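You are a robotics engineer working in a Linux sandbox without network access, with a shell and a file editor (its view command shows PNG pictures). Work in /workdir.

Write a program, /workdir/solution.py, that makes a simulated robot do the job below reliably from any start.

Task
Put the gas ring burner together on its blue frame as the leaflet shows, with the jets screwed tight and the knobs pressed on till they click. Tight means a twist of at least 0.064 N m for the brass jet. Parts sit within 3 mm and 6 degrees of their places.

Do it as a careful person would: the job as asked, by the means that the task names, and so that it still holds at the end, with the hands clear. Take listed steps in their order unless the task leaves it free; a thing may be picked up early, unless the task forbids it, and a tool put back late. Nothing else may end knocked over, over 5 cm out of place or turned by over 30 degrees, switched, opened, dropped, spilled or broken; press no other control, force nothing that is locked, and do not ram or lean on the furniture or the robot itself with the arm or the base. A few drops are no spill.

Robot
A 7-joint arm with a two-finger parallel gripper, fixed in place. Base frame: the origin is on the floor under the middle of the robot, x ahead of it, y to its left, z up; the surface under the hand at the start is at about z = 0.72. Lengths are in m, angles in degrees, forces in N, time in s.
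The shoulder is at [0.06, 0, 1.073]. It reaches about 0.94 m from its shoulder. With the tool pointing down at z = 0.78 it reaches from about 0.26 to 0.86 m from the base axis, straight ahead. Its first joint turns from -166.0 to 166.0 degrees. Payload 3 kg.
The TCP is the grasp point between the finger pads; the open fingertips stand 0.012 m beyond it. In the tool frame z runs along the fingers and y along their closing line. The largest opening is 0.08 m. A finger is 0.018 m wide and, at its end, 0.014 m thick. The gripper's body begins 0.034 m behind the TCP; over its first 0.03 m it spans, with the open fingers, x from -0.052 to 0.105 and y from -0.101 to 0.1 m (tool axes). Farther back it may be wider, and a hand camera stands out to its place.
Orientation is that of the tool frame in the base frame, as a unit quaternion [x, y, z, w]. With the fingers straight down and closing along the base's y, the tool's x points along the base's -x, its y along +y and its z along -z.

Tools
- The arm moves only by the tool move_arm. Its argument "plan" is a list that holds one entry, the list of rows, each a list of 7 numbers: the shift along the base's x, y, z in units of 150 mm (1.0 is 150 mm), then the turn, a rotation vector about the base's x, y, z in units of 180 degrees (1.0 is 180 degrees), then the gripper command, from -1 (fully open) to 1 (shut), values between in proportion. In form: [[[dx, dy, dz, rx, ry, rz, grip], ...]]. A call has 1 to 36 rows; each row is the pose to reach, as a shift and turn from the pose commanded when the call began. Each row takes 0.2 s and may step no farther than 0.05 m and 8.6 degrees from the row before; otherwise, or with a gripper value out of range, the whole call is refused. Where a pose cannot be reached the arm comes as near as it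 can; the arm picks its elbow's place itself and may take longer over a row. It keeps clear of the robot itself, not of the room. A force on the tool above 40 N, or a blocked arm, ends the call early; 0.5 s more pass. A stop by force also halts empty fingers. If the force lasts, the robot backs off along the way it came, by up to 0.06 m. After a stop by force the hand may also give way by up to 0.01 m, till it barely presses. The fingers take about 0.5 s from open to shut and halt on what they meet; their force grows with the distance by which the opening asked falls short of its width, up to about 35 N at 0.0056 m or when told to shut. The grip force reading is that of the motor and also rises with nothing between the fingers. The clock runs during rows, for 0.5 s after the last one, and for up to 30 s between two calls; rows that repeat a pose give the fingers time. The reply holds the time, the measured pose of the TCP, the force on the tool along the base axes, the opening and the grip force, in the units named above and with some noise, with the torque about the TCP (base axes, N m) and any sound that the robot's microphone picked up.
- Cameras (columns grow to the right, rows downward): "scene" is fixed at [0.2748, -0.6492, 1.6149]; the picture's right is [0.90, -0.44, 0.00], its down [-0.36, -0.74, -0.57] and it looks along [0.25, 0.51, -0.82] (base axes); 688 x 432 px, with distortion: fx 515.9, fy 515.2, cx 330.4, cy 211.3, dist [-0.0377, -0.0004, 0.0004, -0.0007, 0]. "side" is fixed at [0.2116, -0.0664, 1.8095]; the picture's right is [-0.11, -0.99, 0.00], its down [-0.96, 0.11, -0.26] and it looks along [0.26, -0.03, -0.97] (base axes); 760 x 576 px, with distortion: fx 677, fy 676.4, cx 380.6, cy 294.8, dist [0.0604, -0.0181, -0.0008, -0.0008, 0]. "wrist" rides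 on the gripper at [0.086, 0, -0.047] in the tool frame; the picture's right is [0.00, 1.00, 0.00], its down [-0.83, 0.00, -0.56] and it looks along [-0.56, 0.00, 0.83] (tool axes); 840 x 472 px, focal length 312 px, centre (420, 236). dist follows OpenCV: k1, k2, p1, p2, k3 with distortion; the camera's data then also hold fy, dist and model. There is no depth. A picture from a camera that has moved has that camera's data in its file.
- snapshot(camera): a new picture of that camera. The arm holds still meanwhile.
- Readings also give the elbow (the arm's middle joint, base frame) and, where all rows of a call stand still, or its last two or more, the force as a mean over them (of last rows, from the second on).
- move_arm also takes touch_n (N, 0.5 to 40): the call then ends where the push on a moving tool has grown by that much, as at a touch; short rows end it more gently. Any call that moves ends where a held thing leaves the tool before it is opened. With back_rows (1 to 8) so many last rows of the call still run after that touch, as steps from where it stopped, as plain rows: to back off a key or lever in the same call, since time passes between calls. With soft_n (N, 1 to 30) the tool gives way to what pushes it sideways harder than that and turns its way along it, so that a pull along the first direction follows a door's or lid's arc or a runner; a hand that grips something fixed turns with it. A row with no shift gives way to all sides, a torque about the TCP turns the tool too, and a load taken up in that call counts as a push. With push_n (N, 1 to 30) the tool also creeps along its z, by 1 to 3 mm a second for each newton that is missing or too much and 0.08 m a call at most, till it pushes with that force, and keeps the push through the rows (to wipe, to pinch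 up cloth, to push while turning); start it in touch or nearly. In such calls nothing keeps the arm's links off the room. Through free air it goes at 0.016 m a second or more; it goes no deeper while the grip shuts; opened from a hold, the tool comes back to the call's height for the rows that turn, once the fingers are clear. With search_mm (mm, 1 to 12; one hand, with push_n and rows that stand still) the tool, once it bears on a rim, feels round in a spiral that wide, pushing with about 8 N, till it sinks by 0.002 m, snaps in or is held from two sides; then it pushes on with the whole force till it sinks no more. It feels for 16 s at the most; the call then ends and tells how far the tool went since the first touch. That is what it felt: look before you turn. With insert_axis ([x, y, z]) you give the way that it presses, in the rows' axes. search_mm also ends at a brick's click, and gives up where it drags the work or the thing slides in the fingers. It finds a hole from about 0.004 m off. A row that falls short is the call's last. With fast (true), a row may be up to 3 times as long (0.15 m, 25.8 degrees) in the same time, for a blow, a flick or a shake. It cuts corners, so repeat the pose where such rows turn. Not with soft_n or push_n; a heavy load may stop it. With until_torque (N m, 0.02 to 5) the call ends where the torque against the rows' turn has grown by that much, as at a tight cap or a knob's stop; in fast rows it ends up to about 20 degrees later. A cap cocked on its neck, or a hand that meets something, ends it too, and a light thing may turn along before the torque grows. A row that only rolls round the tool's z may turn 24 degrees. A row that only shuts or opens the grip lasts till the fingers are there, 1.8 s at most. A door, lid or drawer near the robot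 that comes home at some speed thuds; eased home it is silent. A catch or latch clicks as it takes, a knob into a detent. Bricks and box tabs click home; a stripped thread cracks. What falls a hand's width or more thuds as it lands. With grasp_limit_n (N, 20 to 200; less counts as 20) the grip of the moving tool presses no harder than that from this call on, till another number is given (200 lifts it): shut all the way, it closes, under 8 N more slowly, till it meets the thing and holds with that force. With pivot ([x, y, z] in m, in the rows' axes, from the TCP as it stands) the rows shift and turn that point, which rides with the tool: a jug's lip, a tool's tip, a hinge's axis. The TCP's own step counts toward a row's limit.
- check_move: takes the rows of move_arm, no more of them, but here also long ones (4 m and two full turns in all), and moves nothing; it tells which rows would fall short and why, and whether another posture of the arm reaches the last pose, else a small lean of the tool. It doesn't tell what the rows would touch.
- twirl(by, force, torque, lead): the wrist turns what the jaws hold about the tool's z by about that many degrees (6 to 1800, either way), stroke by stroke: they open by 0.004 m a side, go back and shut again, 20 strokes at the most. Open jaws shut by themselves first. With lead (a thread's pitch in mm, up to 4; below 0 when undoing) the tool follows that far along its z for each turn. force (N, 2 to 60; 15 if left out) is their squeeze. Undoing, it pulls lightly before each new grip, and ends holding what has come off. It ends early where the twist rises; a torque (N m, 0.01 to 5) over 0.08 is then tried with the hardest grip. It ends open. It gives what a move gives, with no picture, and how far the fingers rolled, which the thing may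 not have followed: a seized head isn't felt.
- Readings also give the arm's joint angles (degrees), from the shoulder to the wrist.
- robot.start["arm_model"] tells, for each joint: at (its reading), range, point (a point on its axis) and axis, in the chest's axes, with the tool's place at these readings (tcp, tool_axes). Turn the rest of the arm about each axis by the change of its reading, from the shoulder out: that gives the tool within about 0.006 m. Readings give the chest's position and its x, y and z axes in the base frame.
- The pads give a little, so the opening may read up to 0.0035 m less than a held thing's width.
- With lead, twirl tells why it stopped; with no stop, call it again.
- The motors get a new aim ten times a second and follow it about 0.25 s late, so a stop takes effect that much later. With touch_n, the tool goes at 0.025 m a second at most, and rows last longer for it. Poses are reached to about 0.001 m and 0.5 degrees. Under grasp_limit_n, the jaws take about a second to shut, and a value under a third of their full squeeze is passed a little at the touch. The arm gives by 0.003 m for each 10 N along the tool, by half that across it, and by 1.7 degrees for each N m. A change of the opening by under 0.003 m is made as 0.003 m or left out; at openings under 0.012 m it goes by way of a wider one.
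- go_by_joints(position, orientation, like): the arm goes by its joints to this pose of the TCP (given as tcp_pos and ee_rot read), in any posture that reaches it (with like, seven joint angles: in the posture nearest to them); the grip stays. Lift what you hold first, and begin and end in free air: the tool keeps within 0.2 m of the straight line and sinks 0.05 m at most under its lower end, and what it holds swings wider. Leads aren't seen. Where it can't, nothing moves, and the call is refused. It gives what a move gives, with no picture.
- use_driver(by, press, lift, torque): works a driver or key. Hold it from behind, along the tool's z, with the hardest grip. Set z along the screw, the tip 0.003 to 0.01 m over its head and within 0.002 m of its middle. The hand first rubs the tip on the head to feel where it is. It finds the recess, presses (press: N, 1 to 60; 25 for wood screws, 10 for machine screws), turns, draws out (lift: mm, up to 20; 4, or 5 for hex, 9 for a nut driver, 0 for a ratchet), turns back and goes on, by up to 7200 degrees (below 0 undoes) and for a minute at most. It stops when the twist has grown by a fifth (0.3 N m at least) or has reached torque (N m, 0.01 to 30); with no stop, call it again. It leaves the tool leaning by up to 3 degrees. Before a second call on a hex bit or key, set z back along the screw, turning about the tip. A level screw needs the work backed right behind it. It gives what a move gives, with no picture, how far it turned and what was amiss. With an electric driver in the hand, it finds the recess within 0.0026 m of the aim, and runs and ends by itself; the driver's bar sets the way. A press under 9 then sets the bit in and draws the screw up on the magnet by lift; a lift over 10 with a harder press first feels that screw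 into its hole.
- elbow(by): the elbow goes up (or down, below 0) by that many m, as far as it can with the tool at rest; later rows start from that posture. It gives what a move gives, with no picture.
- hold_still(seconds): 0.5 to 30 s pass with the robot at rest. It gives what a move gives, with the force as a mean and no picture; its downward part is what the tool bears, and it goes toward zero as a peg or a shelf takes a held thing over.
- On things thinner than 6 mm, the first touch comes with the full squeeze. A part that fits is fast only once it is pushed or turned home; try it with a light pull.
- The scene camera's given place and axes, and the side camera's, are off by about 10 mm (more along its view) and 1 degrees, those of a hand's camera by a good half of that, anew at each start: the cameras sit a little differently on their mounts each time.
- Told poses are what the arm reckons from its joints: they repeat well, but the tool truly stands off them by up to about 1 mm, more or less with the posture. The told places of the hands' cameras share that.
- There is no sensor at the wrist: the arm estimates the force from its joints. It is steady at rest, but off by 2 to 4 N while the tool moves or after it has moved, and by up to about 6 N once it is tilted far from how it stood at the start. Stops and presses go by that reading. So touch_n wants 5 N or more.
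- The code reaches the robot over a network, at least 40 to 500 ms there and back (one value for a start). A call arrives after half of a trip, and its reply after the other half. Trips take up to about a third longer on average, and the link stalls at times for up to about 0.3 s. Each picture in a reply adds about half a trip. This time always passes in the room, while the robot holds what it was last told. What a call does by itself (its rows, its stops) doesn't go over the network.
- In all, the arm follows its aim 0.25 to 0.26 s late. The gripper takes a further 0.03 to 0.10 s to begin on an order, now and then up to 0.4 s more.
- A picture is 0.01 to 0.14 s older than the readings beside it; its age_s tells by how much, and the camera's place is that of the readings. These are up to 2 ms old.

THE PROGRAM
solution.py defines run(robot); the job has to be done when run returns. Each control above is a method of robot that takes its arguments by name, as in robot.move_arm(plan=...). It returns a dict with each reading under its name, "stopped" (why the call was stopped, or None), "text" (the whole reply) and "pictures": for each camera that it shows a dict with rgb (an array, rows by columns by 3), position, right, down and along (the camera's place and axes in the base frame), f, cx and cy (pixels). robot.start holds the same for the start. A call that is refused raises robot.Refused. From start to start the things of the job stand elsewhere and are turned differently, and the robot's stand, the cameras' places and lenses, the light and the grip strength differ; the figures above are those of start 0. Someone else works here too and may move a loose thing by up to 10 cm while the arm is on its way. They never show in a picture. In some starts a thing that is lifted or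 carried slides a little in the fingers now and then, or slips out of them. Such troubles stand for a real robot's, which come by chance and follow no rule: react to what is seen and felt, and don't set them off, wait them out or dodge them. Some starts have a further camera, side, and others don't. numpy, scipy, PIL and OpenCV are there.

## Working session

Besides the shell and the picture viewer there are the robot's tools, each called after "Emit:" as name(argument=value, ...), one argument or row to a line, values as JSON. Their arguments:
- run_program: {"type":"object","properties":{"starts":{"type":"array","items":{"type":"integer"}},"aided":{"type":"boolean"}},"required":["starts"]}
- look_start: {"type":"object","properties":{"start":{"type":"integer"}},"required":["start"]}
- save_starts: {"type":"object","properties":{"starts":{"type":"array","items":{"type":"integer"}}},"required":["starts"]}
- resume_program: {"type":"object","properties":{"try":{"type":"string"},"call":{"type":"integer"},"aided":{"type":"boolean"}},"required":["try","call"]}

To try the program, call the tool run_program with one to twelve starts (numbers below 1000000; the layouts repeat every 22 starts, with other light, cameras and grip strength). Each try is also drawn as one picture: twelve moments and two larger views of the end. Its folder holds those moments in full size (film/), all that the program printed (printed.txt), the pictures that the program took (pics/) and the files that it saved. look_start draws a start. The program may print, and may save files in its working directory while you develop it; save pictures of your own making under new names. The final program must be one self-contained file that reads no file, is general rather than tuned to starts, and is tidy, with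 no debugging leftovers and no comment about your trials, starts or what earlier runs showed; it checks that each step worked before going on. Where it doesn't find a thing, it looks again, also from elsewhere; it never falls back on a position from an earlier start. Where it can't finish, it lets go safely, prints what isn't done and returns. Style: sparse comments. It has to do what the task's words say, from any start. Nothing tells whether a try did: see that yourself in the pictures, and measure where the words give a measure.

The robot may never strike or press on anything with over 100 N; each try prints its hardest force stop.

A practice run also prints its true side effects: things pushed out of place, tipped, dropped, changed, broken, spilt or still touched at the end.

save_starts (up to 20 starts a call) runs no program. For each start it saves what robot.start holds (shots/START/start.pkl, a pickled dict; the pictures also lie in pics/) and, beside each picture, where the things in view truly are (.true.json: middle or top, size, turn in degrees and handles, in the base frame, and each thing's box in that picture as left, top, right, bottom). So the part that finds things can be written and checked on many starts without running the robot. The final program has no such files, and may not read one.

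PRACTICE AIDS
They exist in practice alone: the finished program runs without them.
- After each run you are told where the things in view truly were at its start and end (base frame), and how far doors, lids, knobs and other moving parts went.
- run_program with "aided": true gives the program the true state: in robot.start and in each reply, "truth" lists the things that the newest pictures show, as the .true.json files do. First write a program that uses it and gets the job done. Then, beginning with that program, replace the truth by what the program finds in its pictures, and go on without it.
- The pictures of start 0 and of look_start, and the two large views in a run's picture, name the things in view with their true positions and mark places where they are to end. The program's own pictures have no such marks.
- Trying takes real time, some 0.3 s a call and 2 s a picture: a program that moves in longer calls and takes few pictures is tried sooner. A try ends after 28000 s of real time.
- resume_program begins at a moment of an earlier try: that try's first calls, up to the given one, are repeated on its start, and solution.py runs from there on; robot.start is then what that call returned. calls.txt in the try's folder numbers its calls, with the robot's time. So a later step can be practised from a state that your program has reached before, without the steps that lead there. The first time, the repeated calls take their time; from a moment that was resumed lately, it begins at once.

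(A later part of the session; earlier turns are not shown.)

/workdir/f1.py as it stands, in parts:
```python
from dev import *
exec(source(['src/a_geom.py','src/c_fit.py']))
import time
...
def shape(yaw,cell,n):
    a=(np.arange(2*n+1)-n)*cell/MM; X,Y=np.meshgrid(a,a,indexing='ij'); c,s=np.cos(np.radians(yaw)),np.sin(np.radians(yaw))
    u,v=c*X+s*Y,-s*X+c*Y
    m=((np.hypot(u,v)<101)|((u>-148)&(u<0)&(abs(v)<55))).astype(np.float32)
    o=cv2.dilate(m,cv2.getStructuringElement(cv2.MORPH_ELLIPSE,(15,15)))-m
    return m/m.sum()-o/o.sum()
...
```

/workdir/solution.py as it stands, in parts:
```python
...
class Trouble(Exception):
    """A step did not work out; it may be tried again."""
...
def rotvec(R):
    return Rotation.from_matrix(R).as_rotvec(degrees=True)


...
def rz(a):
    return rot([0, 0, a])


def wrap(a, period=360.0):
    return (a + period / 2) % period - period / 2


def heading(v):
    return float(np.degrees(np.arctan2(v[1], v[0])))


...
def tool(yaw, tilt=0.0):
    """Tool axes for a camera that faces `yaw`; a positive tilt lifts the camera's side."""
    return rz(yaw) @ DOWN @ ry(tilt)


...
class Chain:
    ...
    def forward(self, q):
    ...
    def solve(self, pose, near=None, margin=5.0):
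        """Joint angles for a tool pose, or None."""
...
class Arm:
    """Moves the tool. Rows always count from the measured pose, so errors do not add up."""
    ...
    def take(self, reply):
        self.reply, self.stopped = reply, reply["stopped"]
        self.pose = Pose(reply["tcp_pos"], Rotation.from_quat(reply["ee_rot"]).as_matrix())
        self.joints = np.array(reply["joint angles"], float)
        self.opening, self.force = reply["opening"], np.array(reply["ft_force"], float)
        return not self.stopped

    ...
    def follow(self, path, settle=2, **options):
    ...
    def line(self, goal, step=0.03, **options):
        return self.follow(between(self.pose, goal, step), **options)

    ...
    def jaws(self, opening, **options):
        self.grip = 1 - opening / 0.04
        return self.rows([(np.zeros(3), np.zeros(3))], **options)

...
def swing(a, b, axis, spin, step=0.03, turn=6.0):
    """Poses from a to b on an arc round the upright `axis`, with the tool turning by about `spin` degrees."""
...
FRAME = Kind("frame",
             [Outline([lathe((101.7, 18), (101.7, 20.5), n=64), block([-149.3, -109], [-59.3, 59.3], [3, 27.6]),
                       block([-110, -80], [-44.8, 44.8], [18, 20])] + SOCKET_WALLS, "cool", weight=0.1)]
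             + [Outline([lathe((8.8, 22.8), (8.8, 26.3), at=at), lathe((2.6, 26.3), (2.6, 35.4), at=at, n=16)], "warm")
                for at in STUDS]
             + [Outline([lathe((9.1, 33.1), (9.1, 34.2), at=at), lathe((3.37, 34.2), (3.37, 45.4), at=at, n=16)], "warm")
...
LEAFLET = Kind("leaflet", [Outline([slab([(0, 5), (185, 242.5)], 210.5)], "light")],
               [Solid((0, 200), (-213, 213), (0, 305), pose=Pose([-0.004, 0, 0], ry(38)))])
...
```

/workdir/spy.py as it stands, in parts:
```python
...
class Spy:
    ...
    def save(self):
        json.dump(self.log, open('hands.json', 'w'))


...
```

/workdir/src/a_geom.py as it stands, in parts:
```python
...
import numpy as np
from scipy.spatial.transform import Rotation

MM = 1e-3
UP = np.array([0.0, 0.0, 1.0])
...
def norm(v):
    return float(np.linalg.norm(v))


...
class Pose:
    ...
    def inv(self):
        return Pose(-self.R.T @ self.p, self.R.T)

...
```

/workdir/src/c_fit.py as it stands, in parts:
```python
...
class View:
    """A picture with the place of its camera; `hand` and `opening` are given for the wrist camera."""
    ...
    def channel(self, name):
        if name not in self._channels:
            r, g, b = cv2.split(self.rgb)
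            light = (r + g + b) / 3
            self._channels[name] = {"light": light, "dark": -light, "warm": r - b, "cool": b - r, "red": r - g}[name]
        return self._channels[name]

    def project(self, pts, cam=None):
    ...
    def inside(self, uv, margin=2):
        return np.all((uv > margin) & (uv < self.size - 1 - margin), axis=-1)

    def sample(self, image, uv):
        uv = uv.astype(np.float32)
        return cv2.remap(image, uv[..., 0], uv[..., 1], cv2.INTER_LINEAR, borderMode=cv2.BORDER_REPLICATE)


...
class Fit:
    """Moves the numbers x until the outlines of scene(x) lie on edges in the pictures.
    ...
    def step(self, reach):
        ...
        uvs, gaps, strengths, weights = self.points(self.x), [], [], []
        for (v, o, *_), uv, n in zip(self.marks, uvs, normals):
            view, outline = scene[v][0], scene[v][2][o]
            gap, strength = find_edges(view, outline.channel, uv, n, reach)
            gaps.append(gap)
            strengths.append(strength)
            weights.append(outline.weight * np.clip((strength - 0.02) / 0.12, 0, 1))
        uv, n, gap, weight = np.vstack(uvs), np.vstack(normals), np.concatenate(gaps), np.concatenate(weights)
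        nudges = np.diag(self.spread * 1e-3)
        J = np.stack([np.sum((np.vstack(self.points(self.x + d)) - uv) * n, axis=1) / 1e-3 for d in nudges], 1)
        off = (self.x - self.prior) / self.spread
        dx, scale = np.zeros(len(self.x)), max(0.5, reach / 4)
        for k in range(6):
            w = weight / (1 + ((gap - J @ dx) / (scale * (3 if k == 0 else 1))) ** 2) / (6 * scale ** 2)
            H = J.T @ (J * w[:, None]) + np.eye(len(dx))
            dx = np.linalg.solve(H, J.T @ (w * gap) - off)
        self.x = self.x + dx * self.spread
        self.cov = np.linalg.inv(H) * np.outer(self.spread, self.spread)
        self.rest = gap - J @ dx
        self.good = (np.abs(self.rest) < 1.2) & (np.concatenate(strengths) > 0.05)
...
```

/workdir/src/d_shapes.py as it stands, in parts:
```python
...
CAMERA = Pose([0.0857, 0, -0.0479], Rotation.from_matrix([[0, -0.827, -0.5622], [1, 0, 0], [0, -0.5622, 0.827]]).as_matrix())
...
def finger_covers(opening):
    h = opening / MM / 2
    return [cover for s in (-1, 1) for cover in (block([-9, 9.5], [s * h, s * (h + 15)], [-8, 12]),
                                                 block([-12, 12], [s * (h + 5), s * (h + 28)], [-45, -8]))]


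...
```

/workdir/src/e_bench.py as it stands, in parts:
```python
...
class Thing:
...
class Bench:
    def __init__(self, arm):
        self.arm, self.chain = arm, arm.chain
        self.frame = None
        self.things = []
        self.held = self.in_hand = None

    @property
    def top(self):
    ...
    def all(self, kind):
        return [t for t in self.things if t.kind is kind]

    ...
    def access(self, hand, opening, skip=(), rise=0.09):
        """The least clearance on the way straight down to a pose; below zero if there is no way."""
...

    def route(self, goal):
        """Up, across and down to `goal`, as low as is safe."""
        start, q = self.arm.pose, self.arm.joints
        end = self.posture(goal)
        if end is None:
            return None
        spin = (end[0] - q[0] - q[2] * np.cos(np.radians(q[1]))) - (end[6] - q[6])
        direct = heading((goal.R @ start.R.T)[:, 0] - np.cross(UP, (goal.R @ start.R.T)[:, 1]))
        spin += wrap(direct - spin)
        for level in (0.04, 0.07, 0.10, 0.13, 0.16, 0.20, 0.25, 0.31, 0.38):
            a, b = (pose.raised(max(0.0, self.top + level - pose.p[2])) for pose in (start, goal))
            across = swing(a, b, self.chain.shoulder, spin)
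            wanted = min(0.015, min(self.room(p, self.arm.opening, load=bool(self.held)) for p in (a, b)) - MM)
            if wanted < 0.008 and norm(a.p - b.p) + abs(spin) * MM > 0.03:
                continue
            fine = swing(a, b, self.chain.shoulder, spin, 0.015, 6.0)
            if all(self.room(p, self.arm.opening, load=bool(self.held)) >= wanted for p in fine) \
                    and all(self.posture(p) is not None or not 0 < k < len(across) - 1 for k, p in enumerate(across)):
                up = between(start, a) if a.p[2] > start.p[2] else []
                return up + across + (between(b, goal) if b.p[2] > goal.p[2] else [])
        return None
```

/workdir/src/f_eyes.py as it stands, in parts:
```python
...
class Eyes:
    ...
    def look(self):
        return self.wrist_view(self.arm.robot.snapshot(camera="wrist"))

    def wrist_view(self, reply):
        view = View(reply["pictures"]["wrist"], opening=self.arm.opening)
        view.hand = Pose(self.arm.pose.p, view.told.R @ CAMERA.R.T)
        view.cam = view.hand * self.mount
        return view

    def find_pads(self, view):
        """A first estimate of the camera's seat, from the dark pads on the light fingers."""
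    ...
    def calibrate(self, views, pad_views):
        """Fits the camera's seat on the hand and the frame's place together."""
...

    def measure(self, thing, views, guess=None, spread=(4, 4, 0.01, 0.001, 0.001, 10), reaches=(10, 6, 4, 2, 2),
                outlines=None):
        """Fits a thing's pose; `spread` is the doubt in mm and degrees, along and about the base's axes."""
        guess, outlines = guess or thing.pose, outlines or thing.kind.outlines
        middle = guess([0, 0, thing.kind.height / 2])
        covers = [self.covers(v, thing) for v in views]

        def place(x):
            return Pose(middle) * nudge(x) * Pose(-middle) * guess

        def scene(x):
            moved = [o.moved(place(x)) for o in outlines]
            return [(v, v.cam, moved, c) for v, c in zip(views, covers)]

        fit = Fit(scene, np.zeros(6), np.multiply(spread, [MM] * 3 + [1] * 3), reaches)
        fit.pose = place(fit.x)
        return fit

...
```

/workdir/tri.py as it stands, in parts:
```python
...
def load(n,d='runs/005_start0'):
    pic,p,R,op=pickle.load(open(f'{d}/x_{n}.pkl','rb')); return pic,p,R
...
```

View /workdir/v/m.png

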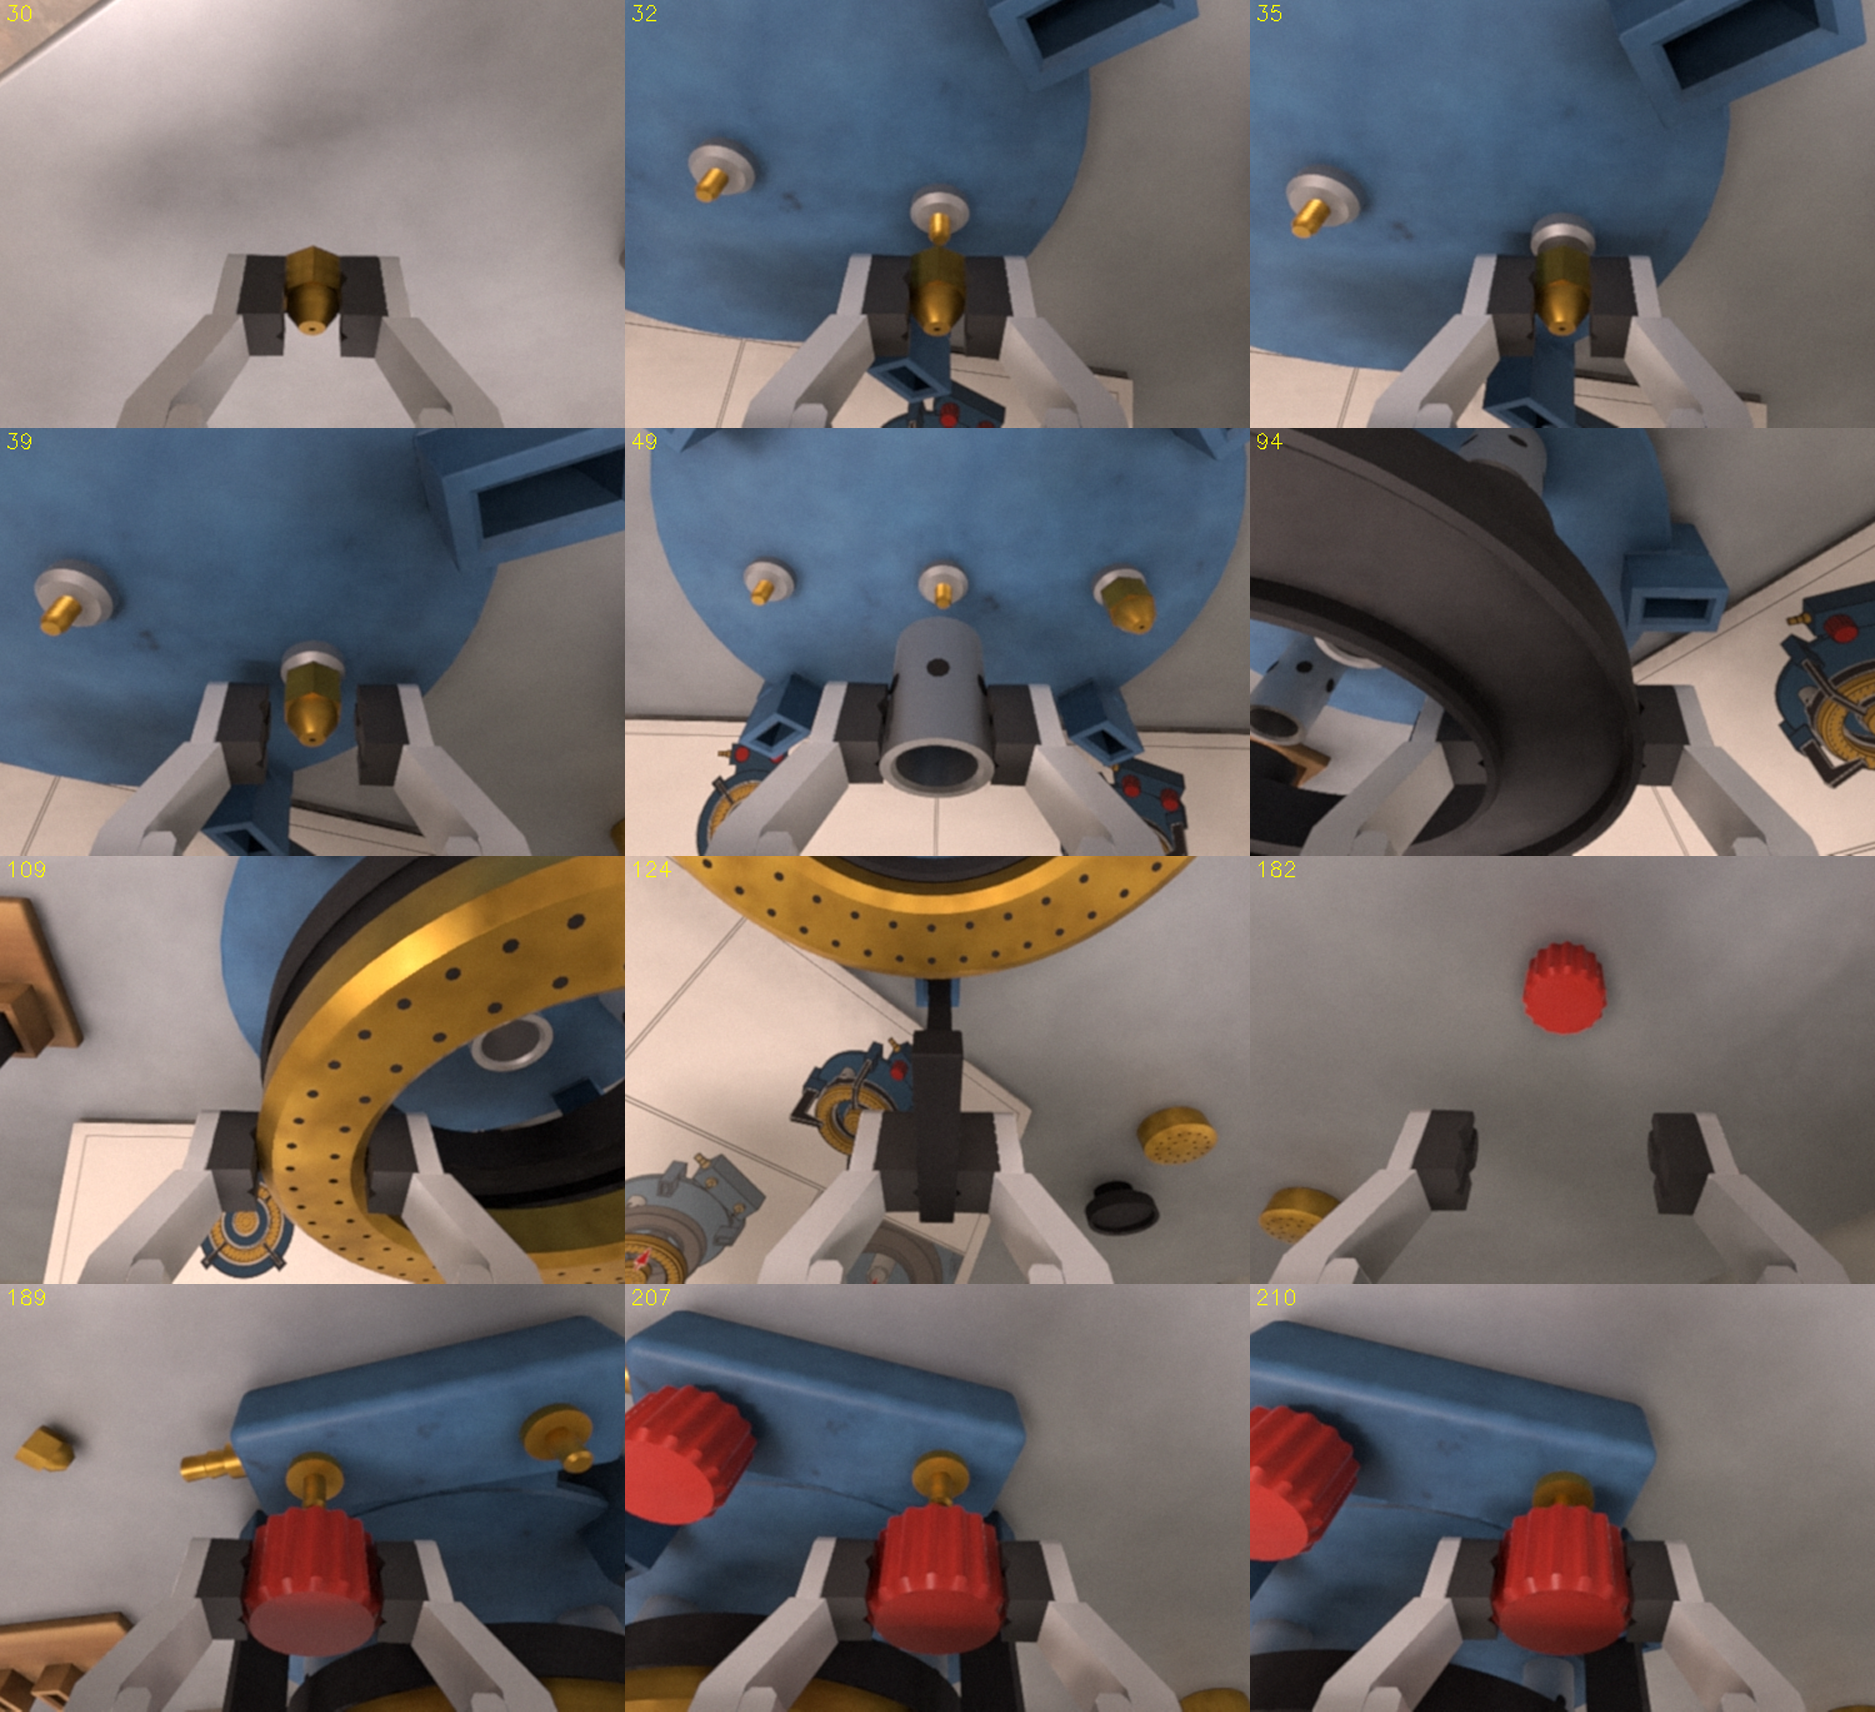

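```bash
cd /workdir && cat > src/f2_maps.py <<'E'


# ---------------------------------------------------------------- searching the worktop

def ramp(x, low, high):
    return np.clip((x - low) / (high - low), 0, 1)


def tint(view, name):
    """How much each pixel looks like a material, from 0 to 1."""
    r, g, b = cv2.split(view.rgb + 0.02)
    if name == "blue":
        return ramp((b - r) / (b + r), 0.08, 0.18)
    if name == "red":
        return ramp((r - g) / (r + g), 0.22, 0.32)
    if name == "brass":
        return ramp((r - b) / (r + b), 0.12, 0.28) * ramp((r - g) / (r + g), 0.32, 0.24)
    level = np.log(view.channel("light") + 0.02)
    if name == "level":
        return level
    if name == "busy":
        return ramp(np.abs(level - cv2.GaussianBlur(level, (0, 0), 3)), 0.02, 0.1)
    small = cv2.resize(level, None, fx=0.125, fy=0.125, interpolation=cv2.INTER_AREA)
    ground = cv2.resize(median_filter(small, 23), level.shape[::-1])
    return ramp(ground - level, 0.3, 0.6) * ramp(np.abs(r - b) / (r + b), 0.25, 0.15)


def blot(view, solids):
    """A picture that is 1 where the solids are seen."""
    mask = np.zeros(view.size[::-1], np.uint8)
    for solid in solids:
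        solid = solid[(solid - view.cam.p) @ view.cam.R[:, 2] > 0.01]
        if len(solid) > 2:
            cv2.fillConvexPoly(mask, cv2.convexHull(np.clip(view.project(solid), -9999, 9999).round().astype(np.int32)), 1)
    return mask


class Chart:
    """A level grid on which pictures from several places are laid over each other."""

    def __init__(self, pose, xs, ys, cell):
        self.cell = cell
        x, y = np.meshgrid(np.arange(*xs, cell), np.arange(*ys, cell), indexing="ij")
        self.points = pose(np.stack([x, y, 0 * x], -1) * MM)

    def lay(self, views, name, height, hidden):
        """A material's mean over the views, and how many of them see each cell."""
        points, total, count = self.points + height * MM * UP, 0, 0
        for view, mask in zip(views, hidden):
            uv = view.project(points)
            seen = view.inside(uv) & ((points - view.cam.p) @ view.cam.R[:, 2] > 0.02) & (view.sample(mask, uv) == 0)
            total, count = total + view.sample(tint(view, name), uv) * seen, count + seen
        return (total / np.maximum(count, 1)).astype(np.float32), count

    def mean(self, layer, inside, size):
        """The layer's mean over the seen cells of the patch where inside(x, y) holds, round each cell."""
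        values, count = layer
        n = int(size / self.cell) + 1
        x, y = np.meshgrid(*[np.arange(-n, n + 1) * self.cell] * 2, indexing="ij")
        patch = inside(x, y).astype(np.float32)
        total, seen = (cv2.filter2D(a, -1, patch / patch.sum(), borderType=cv2.BORDER_CONSTANT)
                       for a in (values, (count > 0).astype(np.float32)))
        return total / np.maximum(seen, 0.05), seen

    def contrast(self, layer, inner, outer, rim):
        """By how much a disc or ring stands out from the band round it."""
        def band(x, y):
            r = np.hypot(x, y)
            return ((r > outer + 2) & (r < outer + 2 + rim)) | ((r < inner - 2) & (r > inner - 2 - rim))

        within, seen = self.mean(layer, lambda x, y: (np.hypot(x, y) >= inner) & (np.hypot(x, y) <= outer), outer)
        return (within - self.mean(layer, band, outer + rim + 2)[0]) * (seen > 0.5)

    def peaks(self, score, floor, apart, most):
        score, found = score.copy(), []
        while len(found) < most and score.max() > floor:
            at = self.points[np.unravel_index(score.argmax(), score.shape)]
            found.append((at, float(score.max())))
            score[np.linalg.norm(self.points - at, axis=-1) < apart * MM] = floor
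        return found


def finger_blots(views):
    return [blot(v, [v.hand(c) for c in finger_covers(v.opening)] if v.hand else []) for v in views]


def spot_frame(views):
    """The middle of the largest blue disc on the worktop, or None."""
    chart = Chart(Pose([0, 0, TABLE]), (-200, 1100), (-1000, 1000), 5)
    scores = [chart.contrast(chart.lay([v], "blue", 22, [m]), 0, 100, 30) for v, m in zip(views, finger_blots(views))]
    found = chart.peaks(np.max(scores, axis=0), 0.35, 100, 1)
    return found[0][0] if found else None
E
python - <<'E'
s=open('/workdir/src/a_geom.py').read()
s=s.replace("from scipy.spatial","from scipy.ndimage import median_filter\nfrom scipy.spatial").replace("UP = np","TABLE = 0.72\nUP = np")
open('/workdir/src/a_geom.py','w').write(s)
E
cat > g2.py <<'E'
from ld import *
fr=pickle.load(open('frames.pkl','rb'))
for n in range(40):
    d=pickle.load(open(f'shots/{n}/start.pkl','rb'));P=d['pictures']
    w=View(P['wrist'],opening=.08); w.hand=w.told*CAMERA.inv()
    print(n,[None if (p:=spot_frame(v)) is None else p[:2].round(3).tolist() for v in ([View(P['scene'])],[View(P['side'])],[w])],d['tcp_pos'])
E
python g2.py
```

```text
0 [[0.655, -0.175], [0.63, -0.185], [0.635, -0.17]] [0.431, 0.0817, 1.0052]
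1 [[0.69, -0.07], [0.635, -0.07], [0.58, -0.085]] [0.2746, -0.3936, 1.0182]
2 [[0.645, -0.215], [0.65, -0.18], [0.65, -0.165]] [0.436, 0.2128, 0.9771]
3 [[0.595, 0.38], [0.595, 0.4], [0.565, 0.415]] [0.0835, 0.4682, 1.0642]
4 [[0.655, -0.095], [0.64, -0.075], [0.66, -0.075]] [0.5019, 0.2257, 1.0062]
5 [[0.625, -0.085], None, [0.65, -0.08]] [0.4967, 0.0014, 1.0735]
6 [[0.635, -0.08], [0.66, -0.075], [0.645, -0.075]] [0.4231, -0.3597, 0.9752]
7 [[0.67, 0.35], [0.665, 0.35], [0.665, 0.335]] [0.4064, 0.3856, 1.0127]
8 [[0.655, -0.175], [0.65, -0.18], [0.65, -0.17]] [0.519, 0.1937, 0.975]
9 [[0.66, -0.245], [0.64, -0.225], [0.645, -0.24]] [0.2366, -0.4574, 1.0174]
10 [[0.645, -0.105], [0.645, -0.09], [0.645, -0.07]] [0.3644, 0.1671, 1.0532]
11 [[0.61, -0.2], None, [0.655, -0.18]] [0.4825, -0.0491, 0.9945]
12 [[0.645, -0.135], [0.655, -0.145], [0.655, -0.135]] [0.4599, -0.155, 1.0413]
13 [[0.66, 0.075], [0.66, 0.08], [0.635, 0.07]] [0.4205, -0.0368, 0.9738]
14 [[0.645, -0.165], [0.65, -0.185], [0.65, -0.185]] [0.3681, -0.1711, 1.0372]
15 [[0.675, 0.075], [0.68, 0.06], [0.655, 0.06]] [0.4359, 0.0282, 0.9956]
16 [[0.675, -0.12], [0.645, -0.125], [0.64, -0.12]] [0.4558, 0.1657, 1.0089]
17 [[0.58, 0.405], [0.595, 0.405], [0.61, 0.43]] [0.1221, 0.5408, 1.0244]
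18 [[0.635, -0.15], [0.64, -0.125], [0.645, -0.13]] [0.5097, 0.2126, 1.0421]
19 [[0.67, -0.265], [0.64, -0.275], [0.655, -0.275]] [0.4006, -0.2735, 1.0527]
20 [[0.66, -0.155], [0.655, -0.125], [0.66, -0.125]] [0.5101, 0.2309, 0.9904]
21 [[0.625, 0.44], [0.63, 0.44], [0.635, 0.45]] [0.2581, 0.3772, 1.0591]
22 [[0.68, -0.19], [0.655, -0.185], [0.64, -0.18]] [0.3561, -0.2148, 0.985]
23 [[0.655, -0.11], [0.665, -0.065], [0.65, -0.08]] [0.4289, -0.0658, 1.0155]
24 [[0.655, -0.17], [0.64, -0.175], [0.645, -0.175]] [0.484, 0.0231, 0.9927]
25 [[0.605, 0.395], [0.595, 0.38], [0.58, 0.41]] [0.071, 0.4716, 1.072]
26 [[0.67, -0.075], [0.645, -0.07], [0.645, -0.08]] [0.4387, -0.2067, 1.0137]
27 [[0.65, -0.105], None, [0.65, -0.08]] [0.4746, -0.0996, 1.0285]
28 [[0.66, -0.075], [0.665, -0.075], [0.665, -0.08]] [0.4254, 0.2356, 1.0305]
29 [[0.655, 0.325], [0.67, 0.335], [0.66, 0.33]] [0.4173, 0.1441, 1.0197]
30 [[0.645, -0.185], [0.635, -0.185], [0.65, -0.18]] [0.2514, -0.329, 0.9836]
31 [[0.665, -0.235], None, [0.65, -0.23]] [0.4673, -0.1286, 1.0596]
32 [[0.67, -0.075], [0.64, -0.09], [0.655, -0.08]] [0.4286, 0.0691, 0.9795]
33 [[0.625, -0.2], [0.645, -0.175], [0.655, -0.18]] [0.4807, 0.2288, 1.0089]
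34 [[0.645, -0.15], [0.64, -0.135], [0.63, -0.125]] [0.4764, 0.1096, 0.9811]
35 [[0.665, 0.03], [0.57, 0.045], [0.68, 0.09]] [0.3931, -0.2851, 1.0669]
36 [[0.64, -0.175], [0.64, -0.185], [0.66, -0.18]] [0.369, -0.3291, 0.9834]
37 [[0.675, 0.035], [0.635, 0.08], [0.64, 0.075]] [0.4719, -0.1144, 0.9837]
38 [[0.65, -0.115], [0.665, -0.125], [0.65, -0.14]] [0.3604, -0.2406, 0.9915]
39 [[0.565, 0.385], [0.585, 0.39], [0.585, 0.405]] [0.4851, 0.018, 1.0146]
```

```bash
cd /workdir && cat > src/h_survey.py <<'E'


# ---------------------------------------------------------------- getting about and finding things

SURVEY = [(-200, -200), (50, -270), (60, 380), (-210, 300)]


class Scout:
    def __init__(self, robot):
        self.arm = Arm(robot)
        self.bench = Bench(self.arm)
        self.eyes = Eyes(self.arm, self.bench)

    def bearing(self, point):
        return heading(point - self.arm.chain.shoulder)

    def travel(self, goal, opening=None):
        arm, bench = self.arm, self.bench
        path = bench.route(goal, opening)
        if path is None:
            raise Trouble("no free way")
        if opening is not None:
            arm.grip = 1 - opening / 0.04
        if not arm.follow(path):
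            raise Trouble(f"the arm was stopped: {arm.stopped}")
        upright = arm.chain.solve(arm.pose)
        if upright is not None and norm(arm.chain.forward(upright)[1][3] - arm.reply["elbow"]) > 0.07:
            arm.take(arm.robot.elbow(by=0.3))
        if norm(arm.pose.p - goal.p) > 3 * MM and not (arm.line(goal) and norm(arm.pose.p - goal.p) < 5 * MM):
            raise Trouble("the arm fell short")

    def view_of(self, target, distance, turn=0, tilt=0, opening=None):
        """A picture of a point from about that far, turned by about `turn` from the arm's own direction."""
        bench = self.bench
        ways = itertools.product((1, 1.2, 1.45, 1.8), (0, -25, 25, -50, 50, -90, 90), (0, -12, 12, -25, 25, -40))
        for far, swerve, lean in sorted(ways, key=lambda w: 100 * (w[0] - 1) + abs(w[1]) / 2 + abs(w[2])):
            R = tool(self.bearing(target) + turn + swerve, tilt + lean)
            hand = Pose(target - R @ (CAMERA.p + far * distance * CAMERA.R[:, 2]), R)
            if hand.p[2] > bench.floor and bench.access(hand, 0.08, rise=0.05) > 0.012 and bench.route(hand, opening):
                self.travel(hand, opening)
                return self.eyes.look()
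        raise Trouble("no place to look from")

    def find_frame(self, views):
        arm, eyes = self.arm, self.eyes
        for turn in (0, 0, -40, 40, -80, 80):
            middle = spot_frame(views)
            if middle is None:
                arm.line(Pose(arm.pose.p, tool(self.bearing(arm.pose.p) + turn, -10)))
                views = [View(arm.robot.snapshot(camera="scene")["pictures"]["scene"]), eyes.look()]
                continue
            yaw = self.bearing(middle)
            goal = Pose(middle - rz(yaw)[:, 0] * 0.12 + 0.27 * UP, tool(yaw, 15))
            arm.follow(swing(arm.pose, goal, arm.chain.shoulder, wrap(yaw + 90 - heading(arm.pose.R[:, 1]))))
            views = [eyes.look()]
            middle = spot_frame(views)
            if middle is not None:
                frame = Thing(FRAME, Pose(middle))
                fits = [eyes.measure(frame, views, Pose(middle, rz(a)), (8, 8, 0, 0, 0, 10), (16, 10, 6, 3), FRAME.outlines[:1])
                        for a in range(0, 360, 15)]
                best = max(fits, key=lambda f: f.share)
                if best.share > 0.7:
                    frame.pose = best.pose
                    return frame, views[0]
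        raise Trouble("the blue frame is not to be seen")

    def get_bearings(self):
        """Finds the frame and the camera's true seat; gives pictures of the whole worktop."""
        arm, bench, eyes = self.arm, self.bench, self.eyes
        first = eyes.wrist_view(arm.robot.start)
        if eyes.find_pads(first):
            first.cam = first.hand * eyes.mount
        fixed = [View(pic) for name, pic in arm.robot.start["pictures"].items() if name != "wrist"]
        bench.frame, overview = self.find_frame(fixed + [first])
        leaflet = Thing(LEAFLET, bench.frame.pose * Pose([0.119, 0, 0]))
        bench.things = [bench.frame, leaflet]
        bench.floor = bench.top + 0.13
        views = [overview] + self.survey()
        middle = bench.frame.pose([-0.04, 0, 0.03])
        views += [self.view_of(middle, 0.22, turn, tilt) for turn, tilt in ((85, 10), (0, -10), (-75, 10))]
        arm.jaws(0.016)
        narrow = eyes.look()
        if eyes.calibrate(views, [first, overview, views[-1], narrow]).share < 0.6:
            raise Trouble("the frame's outline does not fit the pictures")
        for view in views:
            view.cam = view.hand * eyes.mount
        fit = eyes.measure(leaflet, views, spread=(8, 8, 0, 0, 0, 3), reaches=(14, 8, 4, 2))
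        if fit.share > 0.5:
            leaflet.pose = fit.pose
        return views

    def survey(self, shift=(0, 0), turn=0):
        frame = self.bench.frame.pose
        return [self.view_of(frame([*np.add(at, shift) * MM, 0]), 0.34, turn, 15, 0.08) for at in SURVEY]
E
python - <<'E'
import re
s=open('src/e_bench.py').read()
s=s.replace("        self.held = self.in_hand = None\n","        self.held = self.in_hand = None\n        self.floor = 0.0\n")
s=s.replace('''    def route(self, goal):''','''    def route(self, goal, opening=None):''')
s=s.replace('''        for level in (0.04,''','''        openings = {self.arm.opening} if opening is None else {self.arm.opening, opening}

        def room(pose):
            return min(self.room(pose, o, load=bool(self.held)) for o in openings)

        for level in (0.04,''')
s=s.replace("min(self.room(p, self.arm.opening, load=bool(self.held)) for p in (a, b)) - MM)","room(a) - MM, room(b) - MM)")
s=s.replace("if all(self.room(p, self.arm.opening, load=bool(self.held)) >= wanted for p in fine)","if all(room(p) >= wanted for p in fine)")
open('src/e_bench.py','w').write(s)
s=open('src/f_eyes.py').read()
s=s.replace("spread=(4, 4, 0.01, 0.001, 0.001, 10)","spread=(4, 4, 0, 0, 0, 10)")
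s=s.replace("fit = Fit(scene, np.zeros(6), np.multiply(spread, [MM] * 3 + [1] * 3), reaches)","fit = Fit(scene, np.zeros(6), np.multiply(spread, [MM] * 3 + [1] * 3), reaches)")
open('src/f_eyes.py','w').write(s)
s=open('src/c_fit.py').read()
s=s.replace('''        nudges = np.diag(self.spread * 1e-3)
        J = np.stack([np.sum((np.vstack(self.points(self.x + d)) - uv) * n, axis=1) / 1e-3 for d in nudges], 1)
        off = (self.x - self.prior) / self.spread
''','''        J = np.stack([np.sum((np.vstack(self.points(self.x + d)) - uv) * n, axis=1) / 1e-3 if d.any() else 0 * gap
                      for d in np.diag(self.spread * 1e-3)], 1)
        off = (self.x - self.prior) / np.maximum(self.spread, 1e-12)
''')
open('src/c_fit.py','w').write(s)
E
cat > x2.py <<'E'


def run(robot):
    robot = Spy(robot)
    s = Scout(robot)
    try:
        s.get_bearings()
        print('MOUNT', [*s.eyes.mount.p.tolist(), *rotvec(s.eyes.mount.R).tolist()])
        print('FRAME', [*s.bench.frame.pose.p.tolist(), s.bench.frame.pose.yaw])
        L = s.bench.things[1].pose
        print('LEAFLET', [*L.p.tolist(), L.yaw], s.bench.frame.pose.inv()(L.p), L.yaw - s.bench.frame.pose.yaw)
    finally:
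        robot.save()
E
cat src/*.py spy.py x2.py > solution.py; python -c "import solution"
```

```text
(no output)
```

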